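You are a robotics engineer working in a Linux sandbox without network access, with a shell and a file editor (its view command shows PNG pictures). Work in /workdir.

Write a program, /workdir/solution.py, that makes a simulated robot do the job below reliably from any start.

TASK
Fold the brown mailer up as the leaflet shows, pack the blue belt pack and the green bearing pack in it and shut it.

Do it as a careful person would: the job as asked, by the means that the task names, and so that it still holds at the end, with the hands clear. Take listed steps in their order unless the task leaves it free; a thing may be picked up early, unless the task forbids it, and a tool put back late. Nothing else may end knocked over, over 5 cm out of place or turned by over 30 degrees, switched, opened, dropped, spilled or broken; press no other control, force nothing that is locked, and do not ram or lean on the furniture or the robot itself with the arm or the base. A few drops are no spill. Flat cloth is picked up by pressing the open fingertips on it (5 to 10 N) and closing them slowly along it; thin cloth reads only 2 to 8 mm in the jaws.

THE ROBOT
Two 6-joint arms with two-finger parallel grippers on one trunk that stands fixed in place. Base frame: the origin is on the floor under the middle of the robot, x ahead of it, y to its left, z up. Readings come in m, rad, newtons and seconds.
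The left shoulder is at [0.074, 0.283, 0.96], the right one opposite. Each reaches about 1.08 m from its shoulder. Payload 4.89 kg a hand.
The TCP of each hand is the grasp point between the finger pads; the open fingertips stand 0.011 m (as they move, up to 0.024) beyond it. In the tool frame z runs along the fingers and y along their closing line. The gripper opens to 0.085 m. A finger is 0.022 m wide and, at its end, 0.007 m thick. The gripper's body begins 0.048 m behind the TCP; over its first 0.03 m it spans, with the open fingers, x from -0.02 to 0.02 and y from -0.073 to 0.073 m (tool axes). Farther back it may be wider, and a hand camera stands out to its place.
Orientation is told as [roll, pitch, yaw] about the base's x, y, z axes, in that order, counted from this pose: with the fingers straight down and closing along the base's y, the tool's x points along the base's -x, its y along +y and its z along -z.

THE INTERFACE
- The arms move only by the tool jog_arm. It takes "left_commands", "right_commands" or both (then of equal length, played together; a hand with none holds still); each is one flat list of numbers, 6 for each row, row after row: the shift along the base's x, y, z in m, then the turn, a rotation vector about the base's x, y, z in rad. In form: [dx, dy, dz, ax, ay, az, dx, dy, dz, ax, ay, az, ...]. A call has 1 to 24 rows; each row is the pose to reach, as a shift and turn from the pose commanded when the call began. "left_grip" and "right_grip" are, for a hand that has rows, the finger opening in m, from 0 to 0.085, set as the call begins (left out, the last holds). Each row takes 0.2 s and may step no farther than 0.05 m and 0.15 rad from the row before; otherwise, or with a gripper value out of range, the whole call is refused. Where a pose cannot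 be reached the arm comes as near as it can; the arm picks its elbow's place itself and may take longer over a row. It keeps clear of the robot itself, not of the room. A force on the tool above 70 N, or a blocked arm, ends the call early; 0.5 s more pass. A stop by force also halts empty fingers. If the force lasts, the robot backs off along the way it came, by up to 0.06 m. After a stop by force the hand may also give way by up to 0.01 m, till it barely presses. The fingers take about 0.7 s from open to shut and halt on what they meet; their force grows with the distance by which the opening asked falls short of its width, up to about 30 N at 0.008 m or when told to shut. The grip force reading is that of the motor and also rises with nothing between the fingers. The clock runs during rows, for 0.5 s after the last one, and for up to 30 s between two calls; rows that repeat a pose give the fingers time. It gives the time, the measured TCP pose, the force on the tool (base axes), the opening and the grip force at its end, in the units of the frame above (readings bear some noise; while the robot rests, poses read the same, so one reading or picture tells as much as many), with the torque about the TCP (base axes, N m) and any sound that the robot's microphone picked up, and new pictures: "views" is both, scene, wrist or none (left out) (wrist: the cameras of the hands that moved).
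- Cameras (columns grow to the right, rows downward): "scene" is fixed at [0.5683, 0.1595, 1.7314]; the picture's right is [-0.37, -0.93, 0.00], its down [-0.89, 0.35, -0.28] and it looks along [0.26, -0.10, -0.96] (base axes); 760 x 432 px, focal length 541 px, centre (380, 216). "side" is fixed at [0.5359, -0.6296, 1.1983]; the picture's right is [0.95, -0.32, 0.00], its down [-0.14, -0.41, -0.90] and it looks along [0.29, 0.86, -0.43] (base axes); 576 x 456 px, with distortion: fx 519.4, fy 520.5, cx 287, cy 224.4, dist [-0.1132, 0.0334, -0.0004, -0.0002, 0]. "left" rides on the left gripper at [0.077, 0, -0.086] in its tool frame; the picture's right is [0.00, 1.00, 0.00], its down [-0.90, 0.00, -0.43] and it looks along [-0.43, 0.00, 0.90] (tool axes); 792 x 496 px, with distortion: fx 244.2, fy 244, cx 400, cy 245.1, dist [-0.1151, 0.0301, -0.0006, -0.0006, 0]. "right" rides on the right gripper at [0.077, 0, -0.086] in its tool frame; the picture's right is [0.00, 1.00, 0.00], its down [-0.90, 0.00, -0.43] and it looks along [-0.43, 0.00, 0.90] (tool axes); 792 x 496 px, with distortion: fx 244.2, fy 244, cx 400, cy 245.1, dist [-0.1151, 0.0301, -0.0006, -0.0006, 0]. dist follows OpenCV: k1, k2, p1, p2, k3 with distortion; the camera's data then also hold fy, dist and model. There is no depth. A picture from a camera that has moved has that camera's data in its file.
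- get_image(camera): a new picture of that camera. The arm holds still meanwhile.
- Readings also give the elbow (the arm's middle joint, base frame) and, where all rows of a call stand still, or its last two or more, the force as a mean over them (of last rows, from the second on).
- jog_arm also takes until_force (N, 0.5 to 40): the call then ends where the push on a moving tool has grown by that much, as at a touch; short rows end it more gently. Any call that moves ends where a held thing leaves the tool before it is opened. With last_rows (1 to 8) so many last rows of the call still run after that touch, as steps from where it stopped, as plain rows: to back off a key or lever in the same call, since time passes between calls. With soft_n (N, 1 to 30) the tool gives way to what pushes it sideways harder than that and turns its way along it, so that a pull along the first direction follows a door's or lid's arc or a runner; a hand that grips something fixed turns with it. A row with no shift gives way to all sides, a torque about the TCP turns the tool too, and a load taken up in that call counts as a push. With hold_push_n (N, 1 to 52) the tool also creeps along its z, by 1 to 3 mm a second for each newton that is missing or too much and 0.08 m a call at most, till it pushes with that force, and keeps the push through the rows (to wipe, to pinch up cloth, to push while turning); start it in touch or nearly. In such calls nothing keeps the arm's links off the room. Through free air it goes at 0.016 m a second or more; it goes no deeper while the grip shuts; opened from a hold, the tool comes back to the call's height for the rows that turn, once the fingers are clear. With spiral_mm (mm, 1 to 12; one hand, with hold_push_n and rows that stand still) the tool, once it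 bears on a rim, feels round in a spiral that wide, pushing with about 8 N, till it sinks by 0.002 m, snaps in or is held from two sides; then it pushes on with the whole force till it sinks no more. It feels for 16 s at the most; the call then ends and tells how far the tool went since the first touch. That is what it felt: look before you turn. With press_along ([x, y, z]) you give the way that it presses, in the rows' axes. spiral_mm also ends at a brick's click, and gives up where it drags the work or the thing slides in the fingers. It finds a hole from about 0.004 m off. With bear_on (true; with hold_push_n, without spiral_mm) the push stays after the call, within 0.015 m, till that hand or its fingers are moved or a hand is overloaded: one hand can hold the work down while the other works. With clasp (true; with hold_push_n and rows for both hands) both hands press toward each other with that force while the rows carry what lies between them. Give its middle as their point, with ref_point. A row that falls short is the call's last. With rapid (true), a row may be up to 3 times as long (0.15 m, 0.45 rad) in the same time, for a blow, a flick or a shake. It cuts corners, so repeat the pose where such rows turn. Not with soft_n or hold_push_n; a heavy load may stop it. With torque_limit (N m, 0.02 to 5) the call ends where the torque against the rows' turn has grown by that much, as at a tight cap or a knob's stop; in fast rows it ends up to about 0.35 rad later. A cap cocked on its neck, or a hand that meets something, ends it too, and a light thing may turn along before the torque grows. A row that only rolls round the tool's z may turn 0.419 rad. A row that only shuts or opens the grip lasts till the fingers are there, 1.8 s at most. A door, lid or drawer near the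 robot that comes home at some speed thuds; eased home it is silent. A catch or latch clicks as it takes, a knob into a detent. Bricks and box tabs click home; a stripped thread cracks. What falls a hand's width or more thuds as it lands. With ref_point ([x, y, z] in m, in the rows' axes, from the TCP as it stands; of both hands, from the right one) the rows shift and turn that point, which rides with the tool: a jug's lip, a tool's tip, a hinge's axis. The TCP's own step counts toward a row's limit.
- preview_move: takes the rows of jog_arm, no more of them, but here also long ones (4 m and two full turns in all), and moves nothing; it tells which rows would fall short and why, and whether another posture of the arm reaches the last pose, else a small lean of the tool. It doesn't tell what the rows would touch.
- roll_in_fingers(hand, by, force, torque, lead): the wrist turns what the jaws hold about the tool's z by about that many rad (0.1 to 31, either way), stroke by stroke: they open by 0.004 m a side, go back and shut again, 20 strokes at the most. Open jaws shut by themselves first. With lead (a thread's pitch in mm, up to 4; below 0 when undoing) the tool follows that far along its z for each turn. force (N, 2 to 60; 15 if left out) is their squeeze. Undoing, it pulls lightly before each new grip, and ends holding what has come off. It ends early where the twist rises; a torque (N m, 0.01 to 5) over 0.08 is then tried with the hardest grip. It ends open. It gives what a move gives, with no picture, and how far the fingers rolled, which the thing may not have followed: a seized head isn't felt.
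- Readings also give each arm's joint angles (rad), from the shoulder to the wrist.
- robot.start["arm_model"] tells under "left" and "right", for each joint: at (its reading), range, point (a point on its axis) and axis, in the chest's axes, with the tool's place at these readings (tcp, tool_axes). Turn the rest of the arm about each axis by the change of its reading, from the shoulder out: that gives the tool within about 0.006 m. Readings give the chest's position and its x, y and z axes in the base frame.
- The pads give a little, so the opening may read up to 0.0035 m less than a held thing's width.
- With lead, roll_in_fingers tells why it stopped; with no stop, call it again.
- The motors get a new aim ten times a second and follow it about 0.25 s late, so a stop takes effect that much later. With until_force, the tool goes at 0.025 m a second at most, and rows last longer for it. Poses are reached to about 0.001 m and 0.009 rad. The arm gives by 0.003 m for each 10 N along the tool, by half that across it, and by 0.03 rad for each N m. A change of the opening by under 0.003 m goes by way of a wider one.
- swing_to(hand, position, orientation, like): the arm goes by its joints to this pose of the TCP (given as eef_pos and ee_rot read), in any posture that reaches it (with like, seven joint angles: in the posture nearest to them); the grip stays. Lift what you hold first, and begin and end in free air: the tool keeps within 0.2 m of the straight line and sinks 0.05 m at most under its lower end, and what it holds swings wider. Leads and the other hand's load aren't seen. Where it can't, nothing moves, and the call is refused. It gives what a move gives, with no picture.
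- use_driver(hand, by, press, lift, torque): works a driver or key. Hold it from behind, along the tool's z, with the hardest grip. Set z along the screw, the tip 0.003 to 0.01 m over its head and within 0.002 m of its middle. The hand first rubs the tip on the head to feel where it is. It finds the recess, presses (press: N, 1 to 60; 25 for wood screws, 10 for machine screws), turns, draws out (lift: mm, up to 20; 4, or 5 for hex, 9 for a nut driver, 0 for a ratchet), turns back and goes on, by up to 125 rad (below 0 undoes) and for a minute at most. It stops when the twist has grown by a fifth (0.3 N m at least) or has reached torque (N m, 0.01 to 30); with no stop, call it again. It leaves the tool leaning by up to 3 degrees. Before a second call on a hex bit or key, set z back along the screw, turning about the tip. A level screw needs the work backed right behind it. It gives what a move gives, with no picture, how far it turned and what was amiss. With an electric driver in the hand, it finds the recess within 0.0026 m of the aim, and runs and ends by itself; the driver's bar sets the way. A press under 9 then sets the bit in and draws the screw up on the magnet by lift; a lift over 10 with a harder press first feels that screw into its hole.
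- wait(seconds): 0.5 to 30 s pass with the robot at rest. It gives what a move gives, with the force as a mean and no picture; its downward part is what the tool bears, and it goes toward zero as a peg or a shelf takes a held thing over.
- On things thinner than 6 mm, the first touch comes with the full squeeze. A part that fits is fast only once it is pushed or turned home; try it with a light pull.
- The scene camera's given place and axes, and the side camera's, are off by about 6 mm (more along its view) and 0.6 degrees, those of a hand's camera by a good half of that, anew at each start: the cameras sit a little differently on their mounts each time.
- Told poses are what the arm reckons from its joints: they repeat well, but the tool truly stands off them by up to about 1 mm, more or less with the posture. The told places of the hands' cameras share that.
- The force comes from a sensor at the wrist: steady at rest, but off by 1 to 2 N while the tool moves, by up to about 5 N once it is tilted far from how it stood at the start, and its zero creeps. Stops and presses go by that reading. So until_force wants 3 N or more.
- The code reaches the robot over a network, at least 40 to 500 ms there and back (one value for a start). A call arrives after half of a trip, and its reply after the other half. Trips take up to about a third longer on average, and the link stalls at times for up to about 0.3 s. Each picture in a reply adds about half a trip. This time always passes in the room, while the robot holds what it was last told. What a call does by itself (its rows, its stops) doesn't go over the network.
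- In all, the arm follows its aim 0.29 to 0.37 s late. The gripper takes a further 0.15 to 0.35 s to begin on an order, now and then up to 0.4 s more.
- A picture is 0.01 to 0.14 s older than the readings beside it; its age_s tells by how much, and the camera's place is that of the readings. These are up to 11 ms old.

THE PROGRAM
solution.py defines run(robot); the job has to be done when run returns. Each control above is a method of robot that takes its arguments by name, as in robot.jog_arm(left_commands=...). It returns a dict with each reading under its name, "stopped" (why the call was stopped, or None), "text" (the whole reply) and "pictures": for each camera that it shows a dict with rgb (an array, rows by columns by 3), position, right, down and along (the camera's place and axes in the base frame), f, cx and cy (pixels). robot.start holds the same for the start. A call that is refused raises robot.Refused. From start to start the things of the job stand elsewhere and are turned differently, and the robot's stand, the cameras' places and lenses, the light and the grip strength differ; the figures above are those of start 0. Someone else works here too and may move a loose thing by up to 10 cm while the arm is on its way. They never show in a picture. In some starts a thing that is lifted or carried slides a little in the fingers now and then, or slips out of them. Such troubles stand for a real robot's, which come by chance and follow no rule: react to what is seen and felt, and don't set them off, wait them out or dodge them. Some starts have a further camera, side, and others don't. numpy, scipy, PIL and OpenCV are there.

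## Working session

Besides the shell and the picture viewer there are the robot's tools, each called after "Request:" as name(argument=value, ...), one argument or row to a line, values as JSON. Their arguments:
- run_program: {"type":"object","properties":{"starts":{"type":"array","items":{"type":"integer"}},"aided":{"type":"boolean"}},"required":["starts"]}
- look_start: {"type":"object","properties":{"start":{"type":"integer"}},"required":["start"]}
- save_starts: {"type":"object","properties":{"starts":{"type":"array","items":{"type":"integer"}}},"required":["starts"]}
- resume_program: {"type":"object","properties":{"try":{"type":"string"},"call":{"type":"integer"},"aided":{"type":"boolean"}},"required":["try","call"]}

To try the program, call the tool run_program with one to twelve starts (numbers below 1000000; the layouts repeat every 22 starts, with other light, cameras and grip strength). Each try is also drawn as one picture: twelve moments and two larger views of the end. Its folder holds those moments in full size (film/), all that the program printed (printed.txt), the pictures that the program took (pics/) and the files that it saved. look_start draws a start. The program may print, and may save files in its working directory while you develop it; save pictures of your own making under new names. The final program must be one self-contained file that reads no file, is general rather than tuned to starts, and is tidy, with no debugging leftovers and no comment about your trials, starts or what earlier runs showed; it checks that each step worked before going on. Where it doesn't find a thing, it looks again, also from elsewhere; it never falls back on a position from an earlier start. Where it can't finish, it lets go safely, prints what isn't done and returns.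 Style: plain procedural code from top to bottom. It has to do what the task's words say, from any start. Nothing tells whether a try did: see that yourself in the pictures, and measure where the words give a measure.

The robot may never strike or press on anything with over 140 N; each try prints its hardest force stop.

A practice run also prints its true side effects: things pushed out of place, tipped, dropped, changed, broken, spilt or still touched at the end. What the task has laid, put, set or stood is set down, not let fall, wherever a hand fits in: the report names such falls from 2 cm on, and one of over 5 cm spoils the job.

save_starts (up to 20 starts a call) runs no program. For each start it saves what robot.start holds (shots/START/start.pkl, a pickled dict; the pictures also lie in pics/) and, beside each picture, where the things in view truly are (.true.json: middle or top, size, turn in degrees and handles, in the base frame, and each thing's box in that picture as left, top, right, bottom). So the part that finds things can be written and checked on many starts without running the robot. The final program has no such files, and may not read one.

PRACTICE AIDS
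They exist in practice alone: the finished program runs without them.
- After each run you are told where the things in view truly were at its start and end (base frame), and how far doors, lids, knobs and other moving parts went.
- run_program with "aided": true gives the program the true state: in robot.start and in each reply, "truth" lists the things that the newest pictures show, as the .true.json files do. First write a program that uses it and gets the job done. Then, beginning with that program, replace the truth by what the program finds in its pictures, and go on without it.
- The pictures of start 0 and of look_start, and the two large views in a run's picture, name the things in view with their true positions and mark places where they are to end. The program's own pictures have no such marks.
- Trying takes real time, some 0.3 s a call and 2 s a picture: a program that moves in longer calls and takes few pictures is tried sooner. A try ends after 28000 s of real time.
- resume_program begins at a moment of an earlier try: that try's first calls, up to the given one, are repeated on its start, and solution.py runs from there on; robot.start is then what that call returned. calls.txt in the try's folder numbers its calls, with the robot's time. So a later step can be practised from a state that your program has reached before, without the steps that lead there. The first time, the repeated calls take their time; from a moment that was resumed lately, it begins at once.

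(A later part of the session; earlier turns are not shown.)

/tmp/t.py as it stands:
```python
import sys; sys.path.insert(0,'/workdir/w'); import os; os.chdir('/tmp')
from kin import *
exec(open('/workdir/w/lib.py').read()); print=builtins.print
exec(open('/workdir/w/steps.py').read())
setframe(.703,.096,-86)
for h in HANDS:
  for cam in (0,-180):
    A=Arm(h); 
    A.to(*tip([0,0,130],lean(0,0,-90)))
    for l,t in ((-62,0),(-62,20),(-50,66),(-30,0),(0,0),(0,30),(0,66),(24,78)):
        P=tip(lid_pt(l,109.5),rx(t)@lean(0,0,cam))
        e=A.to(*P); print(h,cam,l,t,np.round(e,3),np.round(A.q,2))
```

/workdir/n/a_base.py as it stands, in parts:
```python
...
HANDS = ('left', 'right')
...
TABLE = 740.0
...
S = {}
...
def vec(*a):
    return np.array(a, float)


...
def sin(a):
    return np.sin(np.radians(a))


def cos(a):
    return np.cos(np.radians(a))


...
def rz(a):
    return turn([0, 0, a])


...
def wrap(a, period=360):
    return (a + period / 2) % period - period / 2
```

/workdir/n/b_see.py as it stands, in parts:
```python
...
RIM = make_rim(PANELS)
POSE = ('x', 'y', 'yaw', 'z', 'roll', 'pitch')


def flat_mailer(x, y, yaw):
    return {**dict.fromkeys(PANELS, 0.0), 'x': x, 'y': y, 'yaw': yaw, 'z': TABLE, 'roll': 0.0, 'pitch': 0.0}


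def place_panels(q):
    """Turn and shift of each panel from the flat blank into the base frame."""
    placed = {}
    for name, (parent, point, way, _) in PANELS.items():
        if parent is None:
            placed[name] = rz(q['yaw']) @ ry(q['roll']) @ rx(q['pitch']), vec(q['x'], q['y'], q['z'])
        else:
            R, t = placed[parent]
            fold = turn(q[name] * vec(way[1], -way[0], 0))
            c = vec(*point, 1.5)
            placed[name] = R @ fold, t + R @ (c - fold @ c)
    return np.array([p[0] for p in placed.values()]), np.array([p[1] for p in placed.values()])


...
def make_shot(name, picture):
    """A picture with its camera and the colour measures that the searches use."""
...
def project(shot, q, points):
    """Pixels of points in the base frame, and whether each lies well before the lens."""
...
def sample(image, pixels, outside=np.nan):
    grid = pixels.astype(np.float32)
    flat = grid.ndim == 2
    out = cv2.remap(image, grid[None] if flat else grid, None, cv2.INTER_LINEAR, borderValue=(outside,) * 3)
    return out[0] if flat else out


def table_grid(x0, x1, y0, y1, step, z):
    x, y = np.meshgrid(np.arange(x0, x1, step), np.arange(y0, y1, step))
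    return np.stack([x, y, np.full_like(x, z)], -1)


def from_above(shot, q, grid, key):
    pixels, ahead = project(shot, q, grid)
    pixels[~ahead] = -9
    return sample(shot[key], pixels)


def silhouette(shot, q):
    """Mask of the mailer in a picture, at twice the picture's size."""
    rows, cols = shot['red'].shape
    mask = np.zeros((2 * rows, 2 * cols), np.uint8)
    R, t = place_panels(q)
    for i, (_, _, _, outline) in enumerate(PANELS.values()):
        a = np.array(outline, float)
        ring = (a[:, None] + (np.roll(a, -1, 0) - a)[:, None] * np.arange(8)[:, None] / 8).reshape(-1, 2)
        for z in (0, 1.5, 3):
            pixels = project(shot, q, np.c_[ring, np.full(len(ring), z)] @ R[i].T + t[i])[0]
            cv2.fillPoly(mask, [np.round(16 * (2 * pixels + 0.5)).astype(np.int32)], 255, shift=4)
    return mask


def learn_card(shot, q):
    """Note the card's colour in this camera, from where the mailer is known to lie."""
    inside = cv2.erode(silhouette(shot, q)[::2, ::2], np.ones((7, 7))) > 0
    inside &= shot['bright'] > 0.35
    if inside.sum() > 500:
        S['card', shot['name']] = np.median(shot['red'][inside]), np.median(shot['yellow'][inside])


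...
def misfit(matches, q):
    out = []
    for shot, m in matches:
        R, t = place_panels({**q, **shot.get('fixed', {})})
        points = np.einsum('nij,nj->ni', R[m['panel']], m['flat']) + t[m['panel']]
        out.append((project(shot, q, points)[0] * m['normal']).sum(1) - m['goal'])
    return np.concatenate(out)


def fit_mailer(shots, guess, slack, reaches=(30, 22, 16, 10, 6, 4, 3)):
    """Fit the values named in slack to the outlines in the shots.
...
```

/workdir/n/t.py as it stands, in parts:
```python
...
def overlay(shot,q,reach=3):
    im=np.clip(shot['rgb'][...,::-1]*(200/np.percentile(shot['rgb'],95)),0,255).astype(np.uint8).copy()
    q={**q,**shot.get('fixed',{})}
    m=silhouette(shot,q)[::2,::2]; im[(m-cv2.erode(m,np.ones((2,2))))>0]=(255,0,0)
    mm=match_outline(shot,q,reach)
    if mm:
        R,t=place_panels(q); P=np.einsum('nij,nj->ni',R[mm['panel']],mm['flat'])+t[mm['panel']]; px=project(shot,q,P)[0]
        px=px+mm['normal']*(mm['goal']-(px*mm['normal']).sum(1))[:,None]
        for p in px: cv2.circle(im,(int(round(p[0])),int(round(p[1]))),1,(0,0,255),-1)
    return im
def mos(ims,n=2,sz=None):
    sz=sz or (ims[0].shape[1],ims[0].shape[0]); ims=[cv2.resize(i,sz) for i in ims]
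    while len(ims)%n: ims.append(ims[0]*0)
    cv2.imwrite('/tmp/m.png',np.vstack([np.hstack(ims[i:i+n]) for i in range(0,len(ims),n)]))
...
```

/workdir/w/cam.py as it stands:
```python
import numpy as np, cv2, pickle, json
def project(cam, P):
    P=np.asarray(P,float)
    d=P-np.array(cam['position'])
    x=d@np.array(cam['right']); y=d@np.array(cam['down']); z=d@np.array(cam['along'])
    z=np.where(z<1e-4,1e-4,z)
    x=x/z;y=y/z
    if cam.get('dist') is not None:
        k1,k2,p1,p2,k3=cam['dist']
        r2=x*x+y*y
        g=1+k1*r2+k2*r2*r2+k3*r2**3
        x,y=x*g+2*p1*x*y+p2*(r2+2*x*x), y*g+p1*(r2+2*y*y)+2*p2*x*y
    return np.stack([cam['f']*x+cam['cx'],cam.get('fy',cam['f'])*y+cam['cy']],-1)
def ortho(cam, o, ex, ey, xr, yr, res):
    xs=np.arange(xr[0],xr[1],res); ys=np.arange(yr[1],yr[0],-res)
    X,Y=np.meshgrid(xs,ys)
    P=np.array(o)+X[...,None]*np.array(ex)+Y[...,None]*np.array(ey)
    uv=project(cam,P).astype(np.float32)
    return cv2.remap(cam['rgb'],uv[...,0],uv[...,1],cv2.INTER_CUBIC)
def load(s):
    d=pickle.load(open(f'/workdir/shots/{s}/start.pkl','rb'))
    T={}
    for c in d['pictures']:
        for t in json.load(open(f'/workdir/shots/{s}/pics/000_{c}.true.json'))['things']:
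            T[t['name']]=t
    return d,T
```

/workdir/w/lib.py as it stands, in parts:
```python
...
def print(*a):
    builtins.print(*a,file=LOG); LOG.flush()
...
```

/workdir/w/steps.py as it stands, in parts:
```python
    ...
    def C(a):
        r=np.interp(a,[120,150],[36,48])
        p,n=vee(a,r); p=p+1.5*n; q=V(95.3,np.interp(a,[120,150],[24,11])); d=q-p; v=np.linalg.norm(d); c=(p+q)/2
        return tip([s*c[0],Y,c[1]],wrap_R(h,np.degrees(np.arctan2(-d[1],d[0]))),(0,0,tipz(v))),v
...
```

View /tmp/m.png

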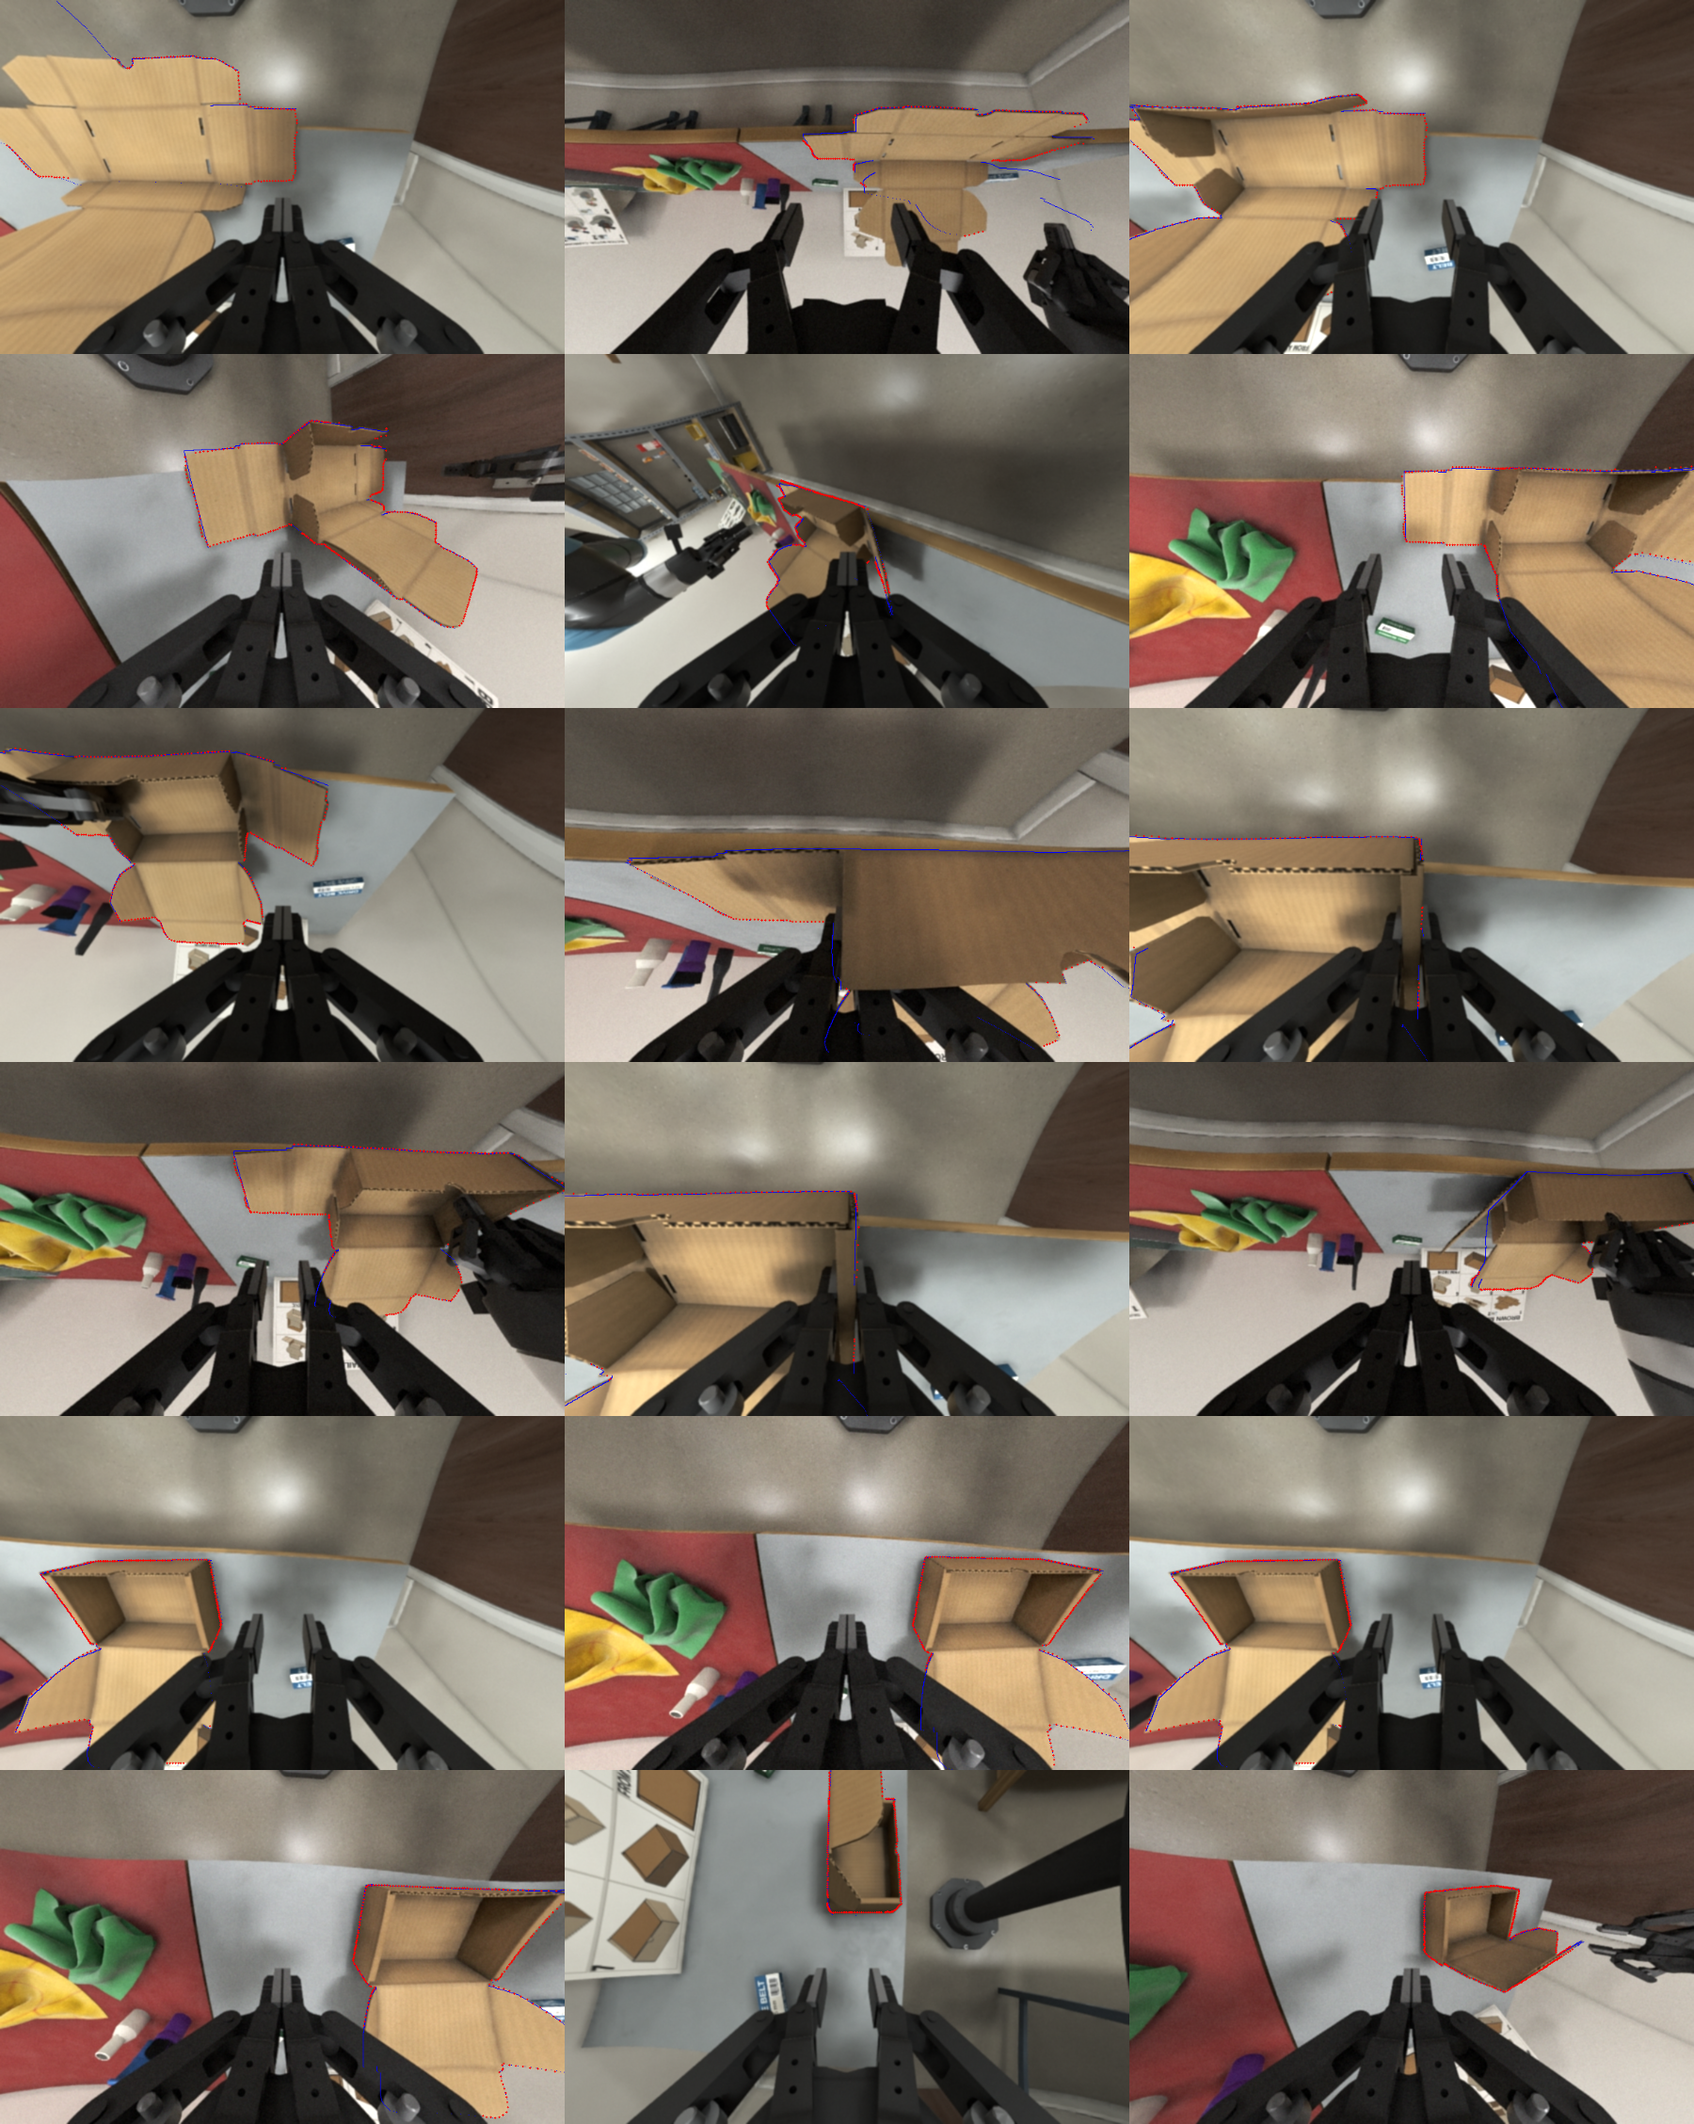

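```bash
cd /workdir; cat > /tmp/t4.py <<'E'
exec(open('/workdir/n/t.py').read())
ims=[]
for s in (0,1,2,7,9,16):
    d,T=C.load(s)
    for name in ('blue belt pack','green bearing pack'):
        for c in ('scene','left' if name[0]=='b' else 'right'):
            sh=make_shot(c,d['pictures'][c]); t=T[name]; g=table_grid(-90,90,-90,90,0.75,756); g[...,:2]=g[...,:2]@rz(t['yaw'])[:2,:2].T+1000*vec(*t['centre'][:2])
            im=np.nan_to_num(from_above(sh,{},g,'rgb'))[::-1,:,::-1]; ims.append(np.clip(im*230/np.percentile(sh['rgb'],97),0,255).astype(np.uint8))
mos(ims,6)
E
python3 /tmp/t4.py
```

```text
(no output)
```

View /tmp/m.png

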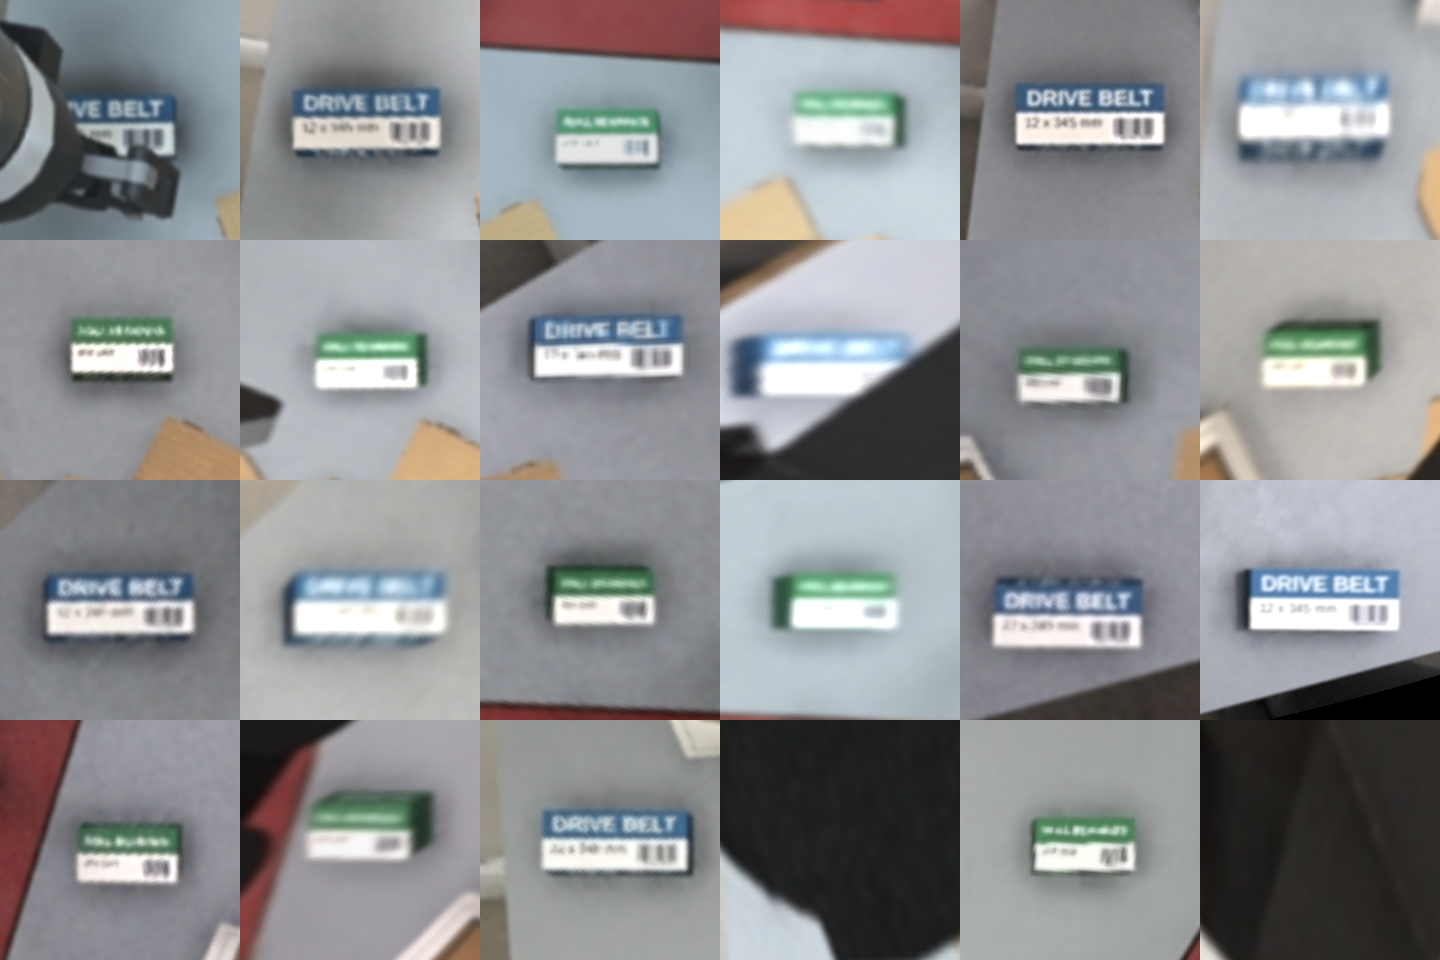

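```bash
cd /workdir; cat >> n/b_see.py <<'E'

def find_edge(shots, q):
    """The table's edge before the flat blank: the yaw that faces it squarely, and a point on it."""
    grid = table_grid(-420, 420, -340, 160, 2.0, 0.0) @ rz(q['yaw']).T + vec(q['x'], q['y'], TABLE)
    points = []
    for shot in shots:
        pixels, ahead = project(shot, q, grid)
        pixels[~ahead] = -9
        blank = sample(cv2.dilate(silhouette(shot, q), np.ones((13, 13))), 2 * pixels, 0) > 0
        tint = cv2.blur(shot['red'] + shot['yellow'], (3, 3))
        tint, bright = sample(tint, pixels), sample(shot['bright'], pixels)
        beside = (cv2.dilate(blank.astype(np.uint8), np.ones((31, 31))) > 0) & ~blank & (bright > 0.3)
        if beside.sum() < 200:
            continue
        grey = np.percentile(tint[beside], 35)
        table = (tint < grey + 0.14) & (bright > 0.3) & ~blank
        beyond = (tint >= grey + 0.14) & (bright > 0.12) & ~blank
        rim = table[4:-4] & table[6:-2] & table[8:] & ~table[3:-5] & beyond[2:-6] & beyond[:-8]
        points.append((grid[4:-4] + grid[3:-5])[rim][:, :2] / 2)
    points = np.concatenate(points or [np.zeros((0, 2))])
    if len(points) < 60:
        return None
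    best = (0, None, None)
    for yaw in q['yaw'] + np.arange(-50, 50, 0.5):
        depth = points @ vec(-sin(yaw), cos(yaw))
        votes = np.convolve(np.bincount(((depth - depth.min()) / 2).astype(int)), [1, 1, 1], 'same')
        if votes.max() > best[0]:
            best = (votes.max(), yaw, np.abs(depth - depth.min() - 2 * votes.argmax() - 1) < 4)
    votes, yaw, on_line = best
    middle = points[on_line].mean(0)
    _, spread, axes = np.linalg.svd(points[on_line] - middle, full_matrices=False)
    if votes < 60 or spread[0] / np.sqrt(votes) < 50:
        return None
    return yaw + wrap(np.degrees(np.arctan2(axes[0, 1], axes[0, 0])) - yaw, 180), middle


PACKS = {'blue': (110, 45), 'green': (75, 40)}
PACK_HEIGHT = 16


def pack_pattern(name, yaw, step):
    """Weights that pick out a pack's coloured band and its white half against their surroundings."""
    length, width = PACKS[name]
    n = int(np.hypot(length + 20, width + 20) / 2 / step) + 1
    x, y = np.meshgrid(*[np.arange(-n, n + 1) * step] * 2)
    u, v = x * cos(yaw) + y * sin(yaw), y * cos(yaw) - x * sin(yaw)
    box = lambda a, v0, v1: np.clip(np.minimum(a - abs(u), np.minimum(v - v0, v1 - v)) / step + 0.5, 0, 1)
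    band, white = box(length / 2, 1.5, width / 2), box(length / 2, -width / 2, 1.5)
    rest = box(length / 2 + 9, -width / 2 - 9, width / 2 + 9) - band
    margin = box(length / 2 + 9, -width / 2 - 9, 1.5) - white
    colour = band / band.sum() - rest / rest.sum()
    light = white / white.sum() - margin / margin.sum()
    return colour.astype(np.float32), light.astype(np.float32)


def match_pack(shot, q, name, grid, yaws):
    """Best match of a pack's top in a grid of points: score, place, yaw."""
    step = grid[0, 1, 0] - grid[0, 0, 0]
    red, yellow, bright = (np.nan_to_num(from_above(shot, q, grid, k)) for k in ('red', 'yellow', 'bright'))
    tint = -(red + yellow) if name == 'blue' else 2 * np.minimum(-red, yellow)
    tint = np.clip(tint, 0.1, 0.75).astype(np.float32)
    grey = np.log(np.maximum(bright, 0.3)) - np.abs(red) - np.abs(yellow)
    best = (0.0, None, None)
    for yaw in yaws:
        colour, light = pack_pattern(name, yaw, step)
        a = cv2.filter2D(tint, -1, colour, borderType=cv2.BORDER_REPLICATE)
        b = cv2.filter2D(grey.astype(np.float32), -1, light, borderType=cv2.BORDER_REPLICATE)
        score = np.sqrt(np.maximum(a, 0) * np.maximum(b, 0))
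        j, i = np.unravel_index(score.argmax(), score.shape)
        if score[j, i] > best[0]:
            best = (score[j, i], grid[j, i], yaw)
    return best


def find_pack(shots, q, name, middle, span, floor=TABLE):
    """Place and yaw of a pack lying within span of a point, or None."""
    z = floor + PACK_HEIGHT
    around = lambda p, r, step: table_grid(p[0] - r, p[0] + r, p[1] - r, p[1] + r, step, z)
    found = []
    for shot in shots:
        score, place, yaw = match_pack(shot, q, name, around(middle, span, 4.0), range(0, 360, 12))
        if score > 0.1:
            score, place, yaw = match_pack(shot, q, name, around(place, 80, 1.5), yaw + np.arange(-10, 11, 2))
            found.append((score, place, yaw))
    return max(found, key=lambda f: f[0], default=(0, None, None))

E
cat > /tmp/t5.py <<'E'
exec(open('/workdir/n/t.py').read())
for s in range(24):
    d,T=C.load(s); m=T['brown mailer']; q=flat_mailer(1000*m['centre'][0],1000*m['centre'][1],m['yaw']); out='%d'%s
    sh={c:make_shot(c,d['pictures'][c]) for c in('scene','left','right')}
    t0=time.time()
    for n,k in(('blue','blue belt pack'),('green','green bearing pack')):
        t=T[k]
        for c in sh:
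            sc,p,a=find_pack([sh[c]],{},n,(q['x'],q['y']),450)
            e=np.linalg.norm(p[:2]-1000*vec(*t['centre'][:2])) if sc else 0
            out+=' | %.2f %3.0f %3.0f'%(sc,e,wrap(a-t['yaw']) if sc else 0)
    t1=time.time()
    for cs in(['scene'],['left','right']):
        qq=dict(q)
        if cs==['scene']:
            learn_card(sh['scene'],q); qq=fit_mailer([sh['scene']],q,{'x':20,'y':20,'yaw':10,'z':20},(16,10,6,4,3))[0]
        e=find_edge([sh[c] for c in cs],qq)
        out+='  E '+('None' if e is None else '%.1f %.0f'%(e[0],(e[1]-vec(q['x'],q['y']))@vec(-sin(e[0]),cos(e[0]))+vec(q['x'],q['y'])@vec(-sin(e[0]),cos(e[0]))))
    print(out,'%.1fs %.1fs'%(t1-t0,time.time()-t1))
E
python3 /tmp/t5.py
```

```text
0 | 0.24  13  -8 | 0.41   5   0 | 0.33  10   0 | 0.34  14   0 | 0.45   5   0 | 0.29   3   0  E -89.8 603  E -90.1 614 1.3s 0.1s
1 | 0.41   9  -1 | 0.32  10   1 | 0.36   7   1 | 0.53  10   0 | 0.40  14   0 | 0.44   5   0  E -90.2 611  E -89.8 608 1.4s 0.1s
2 | 0.38  11   0 | 0.35  12   0 | 0.24   5   0 | 0.42  15   1 | 0.23  20   3 | 0.37   3   1  E -89.7 625  E -90.1 608 1.3s 0.1s
3 | 0.36   5  -1 | 0.40   6   1 | 0.36   9   1 | 0.46   2  -1 | 0.42   2  -1 | 0.49   6  -1  E -90.5 609  E -89.7 607 1.3s 0.1s
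4 | 0.32   7   0 | 0.50   4   0 | 0.35  12   0 | 0.47   5  -1 | 0.47   7   1 | 0.55   6   1  E -90.1 617  E -90.4 603 1.3s 0.1s
5 | 0.37   5   1 | 0.21   5   1 | 0.15 431 -165 | 0.36   2   0 | 0.32  10   0 | 0.31 219 -96  E -89.8 609  E -89.4 613 1.4s 0.1s
6 | 0.49   9  -1 | 0.39   4  -1 | 0.25  25 -121 | 0.36   9  -1 | 0.25   5   1 | 0.00   0   0  E -90.1 606  E -89.7 612 1.3s 0.1s
7 | 0.41   2   1 | 0.33   6  -1 | 0.30   3  -1 | 0.46   3   1 | 0.24  16  -3 | 0.37   2  -1  E -89.6 618  E -90.0 612 1.4s 0.1s
8 | 0.33   8   1 | 0.19   7  -1 | 0.26  12  -1 | 0.40  13   1 | 0.23 404 -173 | 0.33 410 -157  E None  E -89.9 609 1.3s 0.1s
9 | 0.29 354  47 | 0.43   2  -1 | 0.00   0   0 | 0.38  13  -1 | 0.35   4  -1 | 0.34   6   1  E None  E 0.2 -0 1.3s 0.1s
10 | 0.34   9   0 | 0.38  10   0 | 0.30  30   0 | 0.33   8  -1 | 0.32  19   9 | 0.30  20 -11  E -89.9 614  E -90.1 608 1.3s 0.1s
11 | 0.39  20   0 | 0.31   6   0 | 0.32  11   0 | 0.54  21  -1 | 0.25 271 -127 | 0.48  11  -1  E -89.9 620  E -90.1 616 1.3s 0.1s
12 | 0.45   5   0 | 0.54   3   0 | 0.27  52   2 | 0.32   1   0 | 0.27  11   0 | 0.29  12   0  E None  E 0.0 12 1.3s 0.1s
13 | 0.34  16   1 | 0.29   5  -1 | 0.27  19   7 | 0.45  22   1 | 0.44   7  -1 | 0.41   6   1  E -89.2 613  E -89.9 611 1.3s 0.1s
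14 | 0.30  10   0 | 0.41   6   0 | 0.29   7  -4 | 0.38  11   1 | 0.42  10   1 | 0.25   6   1  E -89.8 617  E -90.0 606 1.3s 0.1s
15 | 0.36   4   1 | 0.39   7   1 | 0.40   7  -1 | 0.38   6   0 | 0.29   5   2 | 0.32   6  -2  E -89.8 611  E -90.0 608 1.2s 0.1s
16 | 0.39  12   0 | 0.00   0   0 | 0.14  11   0 | 0.44   6   0 | 0.23 259 -162 | 0.00   0   0  E -90.2 662  E -90.3 662 1.2s 0.1s
17 | 0.42  11   0 | 0.33   6   0 | 0.44   9   0 | 0.48   7   1 | 0.31  12  -3 | 0.46   5   1  E -90.7 609  E -89.9 607 1.3s 0.1s
18 | 0.33  11   0 | 0.42  12   2 | 0.23  39 -102 | 0.43  11  -1 | 0.19  14 -11 | 0.34   2   1  E -90.0 655  E -89.5 664 1.3s 0.1s
19 | 0.29  13   0 | 0.33   5   0 | 0.25  17 -10 | 0.38  15   0 | 0.35   6  -2 | 0.31  17  -2  E -90.6 619  E -90.1 610 1.3s 0.1s
20 | 0.39 637 -121 | 0.46  10   1 | 0.35   3   1 | 0.42   6   0 | 0.34  17   0 | 0.32   6   0  E -90.3 615  E -90.2 613 1.3s 0.1s
21 | 0.34 579 -66 | 0.45   8   0 | 0.37  13   0 | 0.37   6   1 | 0.16  77   7 | 0.29  11   3  E -89.5 610  E -90.1 607 1.3s 0.1s
22 | 0.40   6   0 | 0.38   8   0 | 0.33   5   0 | 0.45   6   0 | 0.46  10   0 | 0.38   3   0  E -89.9 617  E -90.0 611 1.2s 0.1s
23 | 0.44   6  -1 | 0.44   3  -1 | 0.37  10   1 | 0.47   3   0 | 0.39   2   0 | 0.44   3   0  E -90.1 610  E -89.9 613 1.3s 0.1s
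```

```bash
cd /workdir; cat runs/0[1-4]*/log.txt | grep '!!' | sed -E 's/^ *!!#[0-9]+ //; s/[0-9.]+/N/g' | cut -c1-230 | sort | uniq -c | sort -rn | head -24; cat w/kin.py; cat w/dry.py
```

```text
     24 stopped in row N (left hand): the held thing left the tool; the commanded pose is now the measured one
     15 stops so far: N, the hardest at N N
      7 heard: click, click
      3 stopped in row N (left hand): the force on the tool passed its limit at N N (the readings are from after the stop); the commanded pose is now the measured one
      3 right hand out of reach, approached as far as the arm can: row N (row N: joint N at its end (N is at the shoulder); short by N m and N rad)
      2 stopped in row N (right hand): the held thing left the tool; the commanded pose is now the measured one
      1 stops so far: N, the hardest at N N | stopped in row N (right hand): the force on the tool passed its limit at N N (the readings are from after the stop); the commanded pose is now the measured one
      1 stops so far: N, the hardest at N N | stopped in row N (left hand): the force on the tool passed its limit at N N (the readings are from after the stop); the commanded pose is now the measured one
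      1 left hand out of reach, approached as far as the arm can: row N (row N: the arm can't take that pose from this posture; short by N m and N rad)
      1 heard: thud
import numpy as np,pickle
from scipy.spatial.transform import Rotation as Rot
_s=pickle.load(open('/workdir/shots/7/start.pkl','rb'))
IDX=[0,1,3,4,5,6]
class Arm:
    def __init__(s,h):
        m=_s['arm_model'][h]; s.h=h
        s.at=np.array(m['at'])[IDX]; s.rng=np.array(m['range'])[IDX]; s.pt=np.array(m['point'])[IDX]+[0,0,.96]; s.ax=np.array(m['axis'])[IDX]
        s.ax/=np.linalg.norm(s.ax,axis=1)[:,None]
        s.tcp=np.array(m['tcp'])+[0,0,.96]; s.R=np.array(m['tool_axes']).T; s.q=s.at.copy()
    def fk(s,q):
        R=np.eye(3); t=np.zeros(3); P=[];A=[]
        for i in range(6):
            P.append(R@s.pt[i]+t); A.append(R@s.ax[i])
            a=s.ax[i]; d=q[i]-s.at[i]; K=np.array([[0,-a[2],a[1]],[a[2],0,-a[0]],[-a[1],a[0],0]])
            Q=np.eye(3)+np.sin(d)*K+(1-np.cos(d))*K@K
            t=t+R@(s.pt[i]-Q@s.pt[i]); R=R@Q
        return R@s.tcp+t,R@s.R,np.array(P),np.array(A)
    def ik(s,p,R,q=None,it=40):
        q=(s.q if q is None else q).copy()
        for i in range(it):
            x,Q,P,A=s.fk(q); e=np.r_[p-x,.3*Rot.from_matrix(R@Q.T).as_rotvec()]
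            if np.abs(e).max()<1e-4: break
            J=np.vstack([np.cross(A,x-P).T,.3*A.T])
            d=J.T@np.linalg.solve(J@J.T+(1e-5+.5*min(e@e,.01))*np.eye(6),e); d*=min(1,.15/np.abs(d).max())
            q=np.clip(q+d,s.rng[:,0],s.rng[:,1])
        return q,np.linalg.norm(e[:3]),np.linalg.norm(e[3:])/.3
    def to(s,p,R,n=None):
        x,Q,_,_=s.fk(s.q); r=Rot.from_matrix(R@Q.T).as_rotvec()
        n=n or int(max(1,np.linalg.norm(p-x)/.05,np.linalg.norm(r)/.2))
        for i in range(1,n+1):
            s.q,e,a=s.ik(x+(p-x)*i/n,Rot.from_rotvec(r*i/n).as_matrix()@Q)
        return e,a
import sys,os; sys.path.insert(0,'/workdir/w'); os.chdir('/tmp')
from kin import *
import inspect
exec(open('/workdir/w/lib.py').read()); exec(open('/workdir/w/steps.py').read())
class Fake:
    def __init__(s):
        s.A={h:Arm(h) for h in HANDS}; s.c={h:s.A[h].fk(s.A[h].q)[:2] for h in HANDS}; s.w={h:.085 for h in HANDS}; s.bad={}; s.start=s.rep(); s.t=0
    def rep(s):
        r=dict(stopped=None,text='')
        for h in HANDS:
            p,R=s.c[h]; r[h+'_eef_pos']=p; r[h+'_ee_rot']=Rot.from_matrix(R@R0.T).as_euler('xyz'); r[h+'_force']=np.zeros(3); r[h+'_grip_width']=s.w[h]
        return r
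    def jog_arm(s,**k):
        fn=[f.function for f in inspect.stack(0) if f.function not in('jog_arm','move','go','<lambda>','bear','unbear')][0]
        for h in HANDS:
            if h+'_commands' not in k: continue
            s.w[h]=k.get(h+'_grip',s.w[h]); p0,Q=s.c[h]
            for row in np.reshape(k[h+'_commands'],(-1,6)):
                s.c[h]=(p0+row[:3],rv(row[3:])@Q); e,a=s.A[h].to(*s.c[h],n=1); q=s.A[h].q; s.t+=.2
                b=s.bad.setdefault((fn,h),[0,9,9,9,9]); b[0]=max(b[0],e*1000,a*300); b[1]=min(b[1],q[2]); b[2]=min(b[2],abs(np.sin(q[4])))
                b[3]=min(b[3],np.minimum(q-s.A[h].rng[:,0],s.A[h].rng[:,1]-q)[[0,1,3,4,5]].min()); b[4]=min(b[4],s.A[h].fk(q)[2][3:,2].min()-.74)
        return s.rep()
def angles(*a,**k): pass
def frame(): pass
def hinge(k): return (-5 if inspect.stack(0)[1].function[:3]=='job' else -54) if k=='lid' else 70
def guard(n): pass
_sb=slide_back
def slide_back(d):
    _sb(d); setframe(*W([0,d,0])[:2],S['yaw'])
if __name__=='__main__':
  for g in eval(sys.argv[1]):
    f=Fake(); init(f); setframe(g[0]+.11,g[1],-90); S['packs']=0; job(g)
    builtins.print(g,round(f.t),[(k,np.round(v,2).tolist()) for k,v in f.bad.items() if v[0]>1 or v[1]<.35 or v[2]<.3 or v[3]<.1 or v[4]<.08])
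```

```bash
cd /workdir; cat > /tmp/t6.py <<'E'
exec(open('/workdir/n/t.py').read())
for s in range(22):
    d,T=C.load(s); m=T['brown mailer']; out='%2d M%s %4.0f'%(s,m['centre'][:2],m['yaw'])
    for k,b in(('blue belt pack',420),('green bearing pack',-420)):
        t=T[k]; p=1000*vec(*t['centre'][:2]); v=p-vec(60,b); out+=' | %s r=%.0f axis-off %3.0f'%(p.astype(int),np.linalg.norm(v),abs(wrap(t['yaw']-np.degrees(np.arctan2(v[1],v[0])),180)))
    print(out)
d,T=C.load(0); print(d['arm_model']['left'])
E
python3 /tmp/t6.py; grep -h '^table' runs/03[3-7]*/log.txt | head -8
```

```text
 0 M[0.774, 0.085]  -61 | [754 390] r=695 axis-off  78 | [ 780 -173] r=761 axis-off  15
 1 M[0.741, 0.135]  -93 | [956 346] r=899 axis-off  78 | [ 829 -112] r=828 axis-off   0
 2 M[0.746, 0.159] -106 | [927 406] r=867 axis-off  29 | [954 -94] r=952 axis-off  47
 3 M[0.745, 0.05]  -90 | [836 354] r=779 axis-off  82 | [ 858 -163] r=838 axis-off  77
 4 M[0.764, 0.074] -125 | [756 306] r=705 axis-off  45 | [ 841 -225] r=805 axis-off  25
 5 M[0.722, 0.198] -109 | [972 399] r=912 axis-off  60 | [895 -48] r=914 axis-off  52
 6 M[0.778, 0.12] -123 | [935 309] r=882 axis-off  22 | [ 941 -150] r=921 axis-off  82
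 7 M[0.751, 0.106]  -95 | [933 372] r=874 axis-off  38 | [ 914 -151] r=895 axis-off  14
 8 M[0.727, 0.124]  -66 | [843 401] r=783 axis-off  66 | [976  19] r=1016 axis-off  89
 9 M[0.621, 0.149]   31 | [287 276] r=269 axis-off  73 | [871 414] r=1163 axis-off  29
10 M[0.734, 0.095]  -89 | [884 345] r=827 axis-off   7 | [ 975 -192] r=943 axis-off  83
11 M[0.759, 0.139]  -90 | [844 421] r=784 axis-off  76 | [917 -93] r=917 axis-off  42
12 M[0.603, 0.123]   -2 | [333 224] r=336 axis-off  26 | [798 315] r=1042 axis-off  65
13 M[0.749, 0.162] -101 | [938 381] r=879 axis-off  68 | [ 956 -120] r=945 axis-off  80
14 M[0.762, 0.108] -111 | [878 440] r=818 axis-off  21 | [ 803 -124] r=800 axis-off  79
15 M[0.736, 0.165]  -76 | [887 394] r=827 axis-off  31 | [974 -35] r=992 axis-off  39
16 M[0.778, 0.233]  -67 | [1033  486] r=975 axis-off  82 | [973 -28] r=994 axis-off  81
17 M[0.767, 0.057] -119 | [936 290] r=886 axis-off   8 | [ 927 -266] r=881 axis-off  39
18 M[0.781, 0.16]  -71 | [965 397] r=905 axis-off  11 | [1032  -19] r=1051 axis-off   1
19 M[0.726, 0.112] -103 | [964 332] r=908 axis-off  68 | [1054 -146] r=1031 axis-off  19
20 M[0.738, 0.015] -100 | [929 250] r=885 axis-off  66 | [ 819 -203] r=789 axis-off  40
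21 M[0.759, 0.257]  -90 | [952 445] r=892 axis-off  16 | [973 -41] r=989 axis-off  68
{'at': [-0.10071, 0.29671, 0.0, 1.56329, 1.86, 1.57062, -0.10105], 'range': [[-2.96706, 2.96706], [-1.65806, 1.95477], [0.0, 0.0], [0.03491, 2.86234], [-1.15192, 4.76475], [-2.96706, 2.96706], [-3.05433, 3.05433]], 'point': [[0.06, 0.42, 0.0], [0.0739, 0.2827, 0.0], [0.0739, 0.2827, 0.0], [0.1843, 0.4255, 0.4064], [0.5582, 0.4633, 0.2946], [0.5709, 0.337, 0.2946], [0.6704, 0.347, 0.1946]], 'axis': [[0.0, 0.0, -1.0], [-0.1006, 0.9949, 0.0], [0.0, 0.0, 0.0], [-0.1006, 0.9949, 0.0], [0.1006, -0.9949, 0.0], [0.9949, 0.1006, 0.0], [0.0, 0.0001, 1.0]], 'slides': [False, False, False, False, False, False, False], 'tcp': [0.6704, 0.347, 0.0526], 'tool_axes': [[-1.0, 0.0002, 0.0], [0.0002, 1.0, -0.0001], [0.0, -0.0001, -1.0]]}
table #3 L[-153.2 72.6 -0.4] F[0.2 0.0 0.8]
table #4 R[152.2 72.1 -0.4] F[-0.2 0.9 0.8]
table #3 L[-153.5 72.4 -0.4] F[0.0 0.8 0.2]
table #4 R[153.0 71.7 -0.3] F[0.2 0.3 1.0]
table #3 L[-153.3 72.0 -0.3] F[-0.3 0.1 0.6]
table #4 R[153.2 72.0 -0.4] F[0.5 0.1 1.2]
table #3 L[-153.0 71.9 -0.4] F[-0.1 0.1 0.9]
table #4 R[152.4 72.2 -0.3] F[-0.6 0.2 0.1]
```

```bash
cd /workdir; python3 - <<'E'
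s=open('n/b_see.py').read()
i=s.index('def pack_pattern')
s=s[:i]+'''def pack_pattern(name, yaw, step):
    """Weights that pick out a pack's coloured band and its white half against their surroundings."""
    length, width = PACKS[name]
    n = int(np.hypot(length + 70, width + 70) / 2 / step) + 1
    x, y = np.meshgrid(*[np.arange(-n, n + 1) * step] * 2)
    u, v = x * cos(yaw) + y * sin(yaw), y * cos(yaw) - x * sin(yaw)
    box = lambda a, v0, v1: np.clip(np.minimum(a - abs(u), np.minimum(v - v0, v1 - v)) / step + 0.5, 0, 1)
    grown = lambda d: box(length / 2 + d, -width / 2 - d, width / 2 + d)
    mean = lambda a: a / a.sum()
    band, white = box(length / 2, 1.5, width / 2), box(length / 2, -width / 2, 1.5)
    colour = mean(band) - mean(grown(9) - band) - 2 * mean(grown(35) - grown(18))
    light = mean(white) - mean(box(length / 2 + 9, -width / 2 - 9, 1.5) - white)
    return colour.astype(np.float32), light.astype(np.float32)


def match_pack(shot, q, name, grid, yaws):
    """Best match of a pack's top in a grid of points: score, place, yaw."""
    step = grid[0, 1, 0] - grid[0, 0, 0]
    red, yellow, bright = (from_above(shot, q, grid, k) for k in ('red', 'yellow', 'bright'))
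    red0, yellow0 = S.get(('card', shot['name']), CARD)
    red, yellow = np.nan_to_num(red - red0 + CARD[0]), np.nan_to_num(yellow - yellow0 + CARD[1])
    tint = -(red + yellow) if name == 'blue' else 2 * np.minimum(-red, yellow)
    tint = np.clip(tint - 0.2, 0, 0.55).astype(np.float32)
    pale = (np.log(np.fmax(bright, 0.3)) - np.abs(red) - np.abs(yellow)).astype(np.float32)
    best = (0.0, None, None)
    for yaw in yaws:
        colour, light = pack_pattern(name, yaw, step)
        a = cv2.filter2D(tint, -1, colour, borderType=cv2.BORDER_REPLICATE)
        b = cv2.filter2D(pale, -1, light, borderType=cv2.BORDER_REPLICATE)
        score = np.sqrt(np.maximum(a, 0) * np.clip(b, 0, 0.6))
        j, i = np.unravel_index(score.argmax(), score.shape)
        if score[j, i] > best[0]:
            best = (score[j, i], grid[j, i], yaw)
    return best


def find_pack(shots, q, name, middle, span):
    """Place and yaw of a pack that lies within span of a point, by the shots that agree best; or None."""
    around = lambda p, r, step: table_grid(p[0] - r, p[0] + r, p[1] - r, p[1] + r, step, q['z'] + PACK_HEIGHT + 1)
    found = []
    for shot in shots:
        score, place, yaw = match_pack(shot, q, name, around(middle, span, 4.0), range(0, 360, 12))
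        if score > 0.1:
            found.append(match_pack(shot, q, name, around(place, 100, 2.0), yaw + np.arange(-9, 10, 3))
                         + (shot['name'] in HANDS,))
    found = [f for f in found if f[0] > 0.2]
    if not found:
        return None
    groups = [[g for g in found if np.linalg.norm(g[1] - f[1]) < 30] for f in found]
    group = max(groups, key=lambda g: sum(f[0] ** 2 for f in g))
    return max(group, key=lambda f: (f[3], f[0]))[:3]

'''
s=s.replace("POSE = ('x', 'y', 'yaw', 'z', 'roll', 'pitch')\n","CARD = (0.18, 0.29)\n")
s=s.replace("place_panels({**q, **shot.get('fixed', {})})","place_panels(q)").replace("{**q, **shot.get('fixed', {})}","q")
s=s.replace("""    out = []
    for shot, m in matches:
        R, t = place_panels(q)
""","""    R, t = place_panels(q)
    out = []
    for shot, m in matches:
""")
s=s.replace("vec(q['x'], q['y'], TABLE)","vec(q['x'], q['y'], q['z'])")
open('n/b_see.py','w').write(s)
E
cat > /tmp/t5.py <<'E'
exec(open('/workdir/n/t.py').read())
for s in range(24):
    d,T=C.load(s); m=T['brown mailer']; q=flat_mailer(1000*m['centre'][0],1000*m['centre'][1],m['yaw']); out='%2d'%s
    sh={c:make_shot(c,d['pictures'][c]) for c in('scene','left','right')}
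    for c in sh: learn_card(sh[c],q)
    t0=time.time()
    for n,k in(('blue','blue belt pack'),('green','green bearing pack')):
        t=T[k]
        for c in sh:
            f=find_pack([sh[c]],q,n,(q['x'],q['y']),450)
            out+=' | %.2f %3.0f %4.0f'%(f[0],np.linalg.norm(f[1][:2]-1000*vec(*t['centre'][:2])),wrap(f[2]-t['yaw'])) if f else ' |      -       '
    print(out,'%.1fs'%(time.time()-t0))
E
python3 /tmp/t5.py
```

```text
 0 |      -        |      -        |      -        | 0.29  13   -1 | 0.35   4   -1 | 0.26   4    2 1.8s
 1 | 0.34   9   -1 | 0.21  10    2 | 0.23   7   -1 | 0.38  10   -1 | 0.29  12    2 | 0.39   6    2 1.9s
 2 | 0.30  12    0 |      -        |      -        | 0.38  14    0 | 0.25  22    3 | 0.32   4    3 1.8s
 3 | 0.29   5    0 | 0.29   5    0 | 0.20   9    0 | 0.36   1    1 | 0.37   3    1 | 0.38   5    1 1.7s
 4 | 0.28   7    0 | 0.34   6    0 | 0.30  11    0 | 0.34   6    0 | 0.29   5    0 | 0.41   8    0 1.6s
 5 | 0.25   6    1 |      -        |      -        | 0.31   4   -1 | 0.28   8    2 | 0.33   2   -4 1.6s
 6 | 0.31  10   -1 | 0.23   5   -1 |      -        | 0.38   9   -1 | 0.27   5    2 |      -        1.7s
 7 | 0.34   4   -1 | 0.25   4   -1 |      -        | 0.37   3    0 | 0.20  13   -3 | 0.33   1    0 1.8s
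 8 | 0.23   8    1 |      -        |      -        | 0.34  14   -1 |      -        | 0.28  10    2 1.7s
 9 | 0.26  15    0 | 0.33   1    0 |      -        | 0.35  13   -2 | 0.28   9   -5 | 0.30   7    1 1.5s
10 | 0.21 292   30 | 0.21  11    0 |      -        | 0.31   9    0 | 0.35  17    9 | 0.34  19  -12 1.8s
11 | 0.35  18    1 | 0.21   6   -2 |      -        | 0.40  19    0 |      -        | 0.33  10    0 1.7s
12 | 0.31   6    1 | 0.34   2    1 |      -        | 0.38   2   -1 | 0.27  12   -1 | 0.30  13   -1 1.8s
13 | 0.31  17    1 | 0.21   7    1 | 0.21  22    7 | 0.37  24    1 | 0.40  11   -2 | 0.35   7    1 1.7s
14 | 0.25   8   -1 | 0.33   6   -1 |      -        | 0.30  11    1 | 0.37  12    1 | 0.21   7    1 1.6s
15 | 0.25   3    1 | 0.32   6    1 | 0.28  11    1 | 0.34   4    1 | 0.24   3    1 | 0.28   8   -2 1.6s
16 | 0.31  11    1 |      -        |      -        | 0.35   5    1 |      -        |      -        1.8s
17 | 0.33  11    0 | 0.21   5    0 | 0.25  10    0 | 0.41  10   -1 | 0.32   9   -1 | 0.42   8    2 1.7s
18 | 0.26  11    0 | 0.27  16    0 | 0.21  40 -102 | 0.34  14    0 |      -        | 0.33   3    0 1.7s
19 | 0.24  11   -1 | 0.24   6   -1 |      -        | 0.34  14   -1 | 0.30   6    2 | 0.28  20   -1 2.2s
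20 | 0.30   8   -1 | 0.26  12    2 |      -        | 0.37   5    0 | 0.30  18    0 | 0.31   8    0 2.1s
21 | 0.26   8    2 | 0.32  10   -1 |      -        | 0.35   6    0 |      -        | 0.26  12    3 1.6s
22 | 0.30   5   -1 | 0.31   8   -1 |      -        | 0.31   4   -1 | 0.32  13   -1 | 0.36   4   -1 1.7s
23 | 0.32   7   -1 | 0.27   3   -1 |      -        | 0.40   2   -1 | 0.33   2   -1 | 0.40   4    2 2.1s
```

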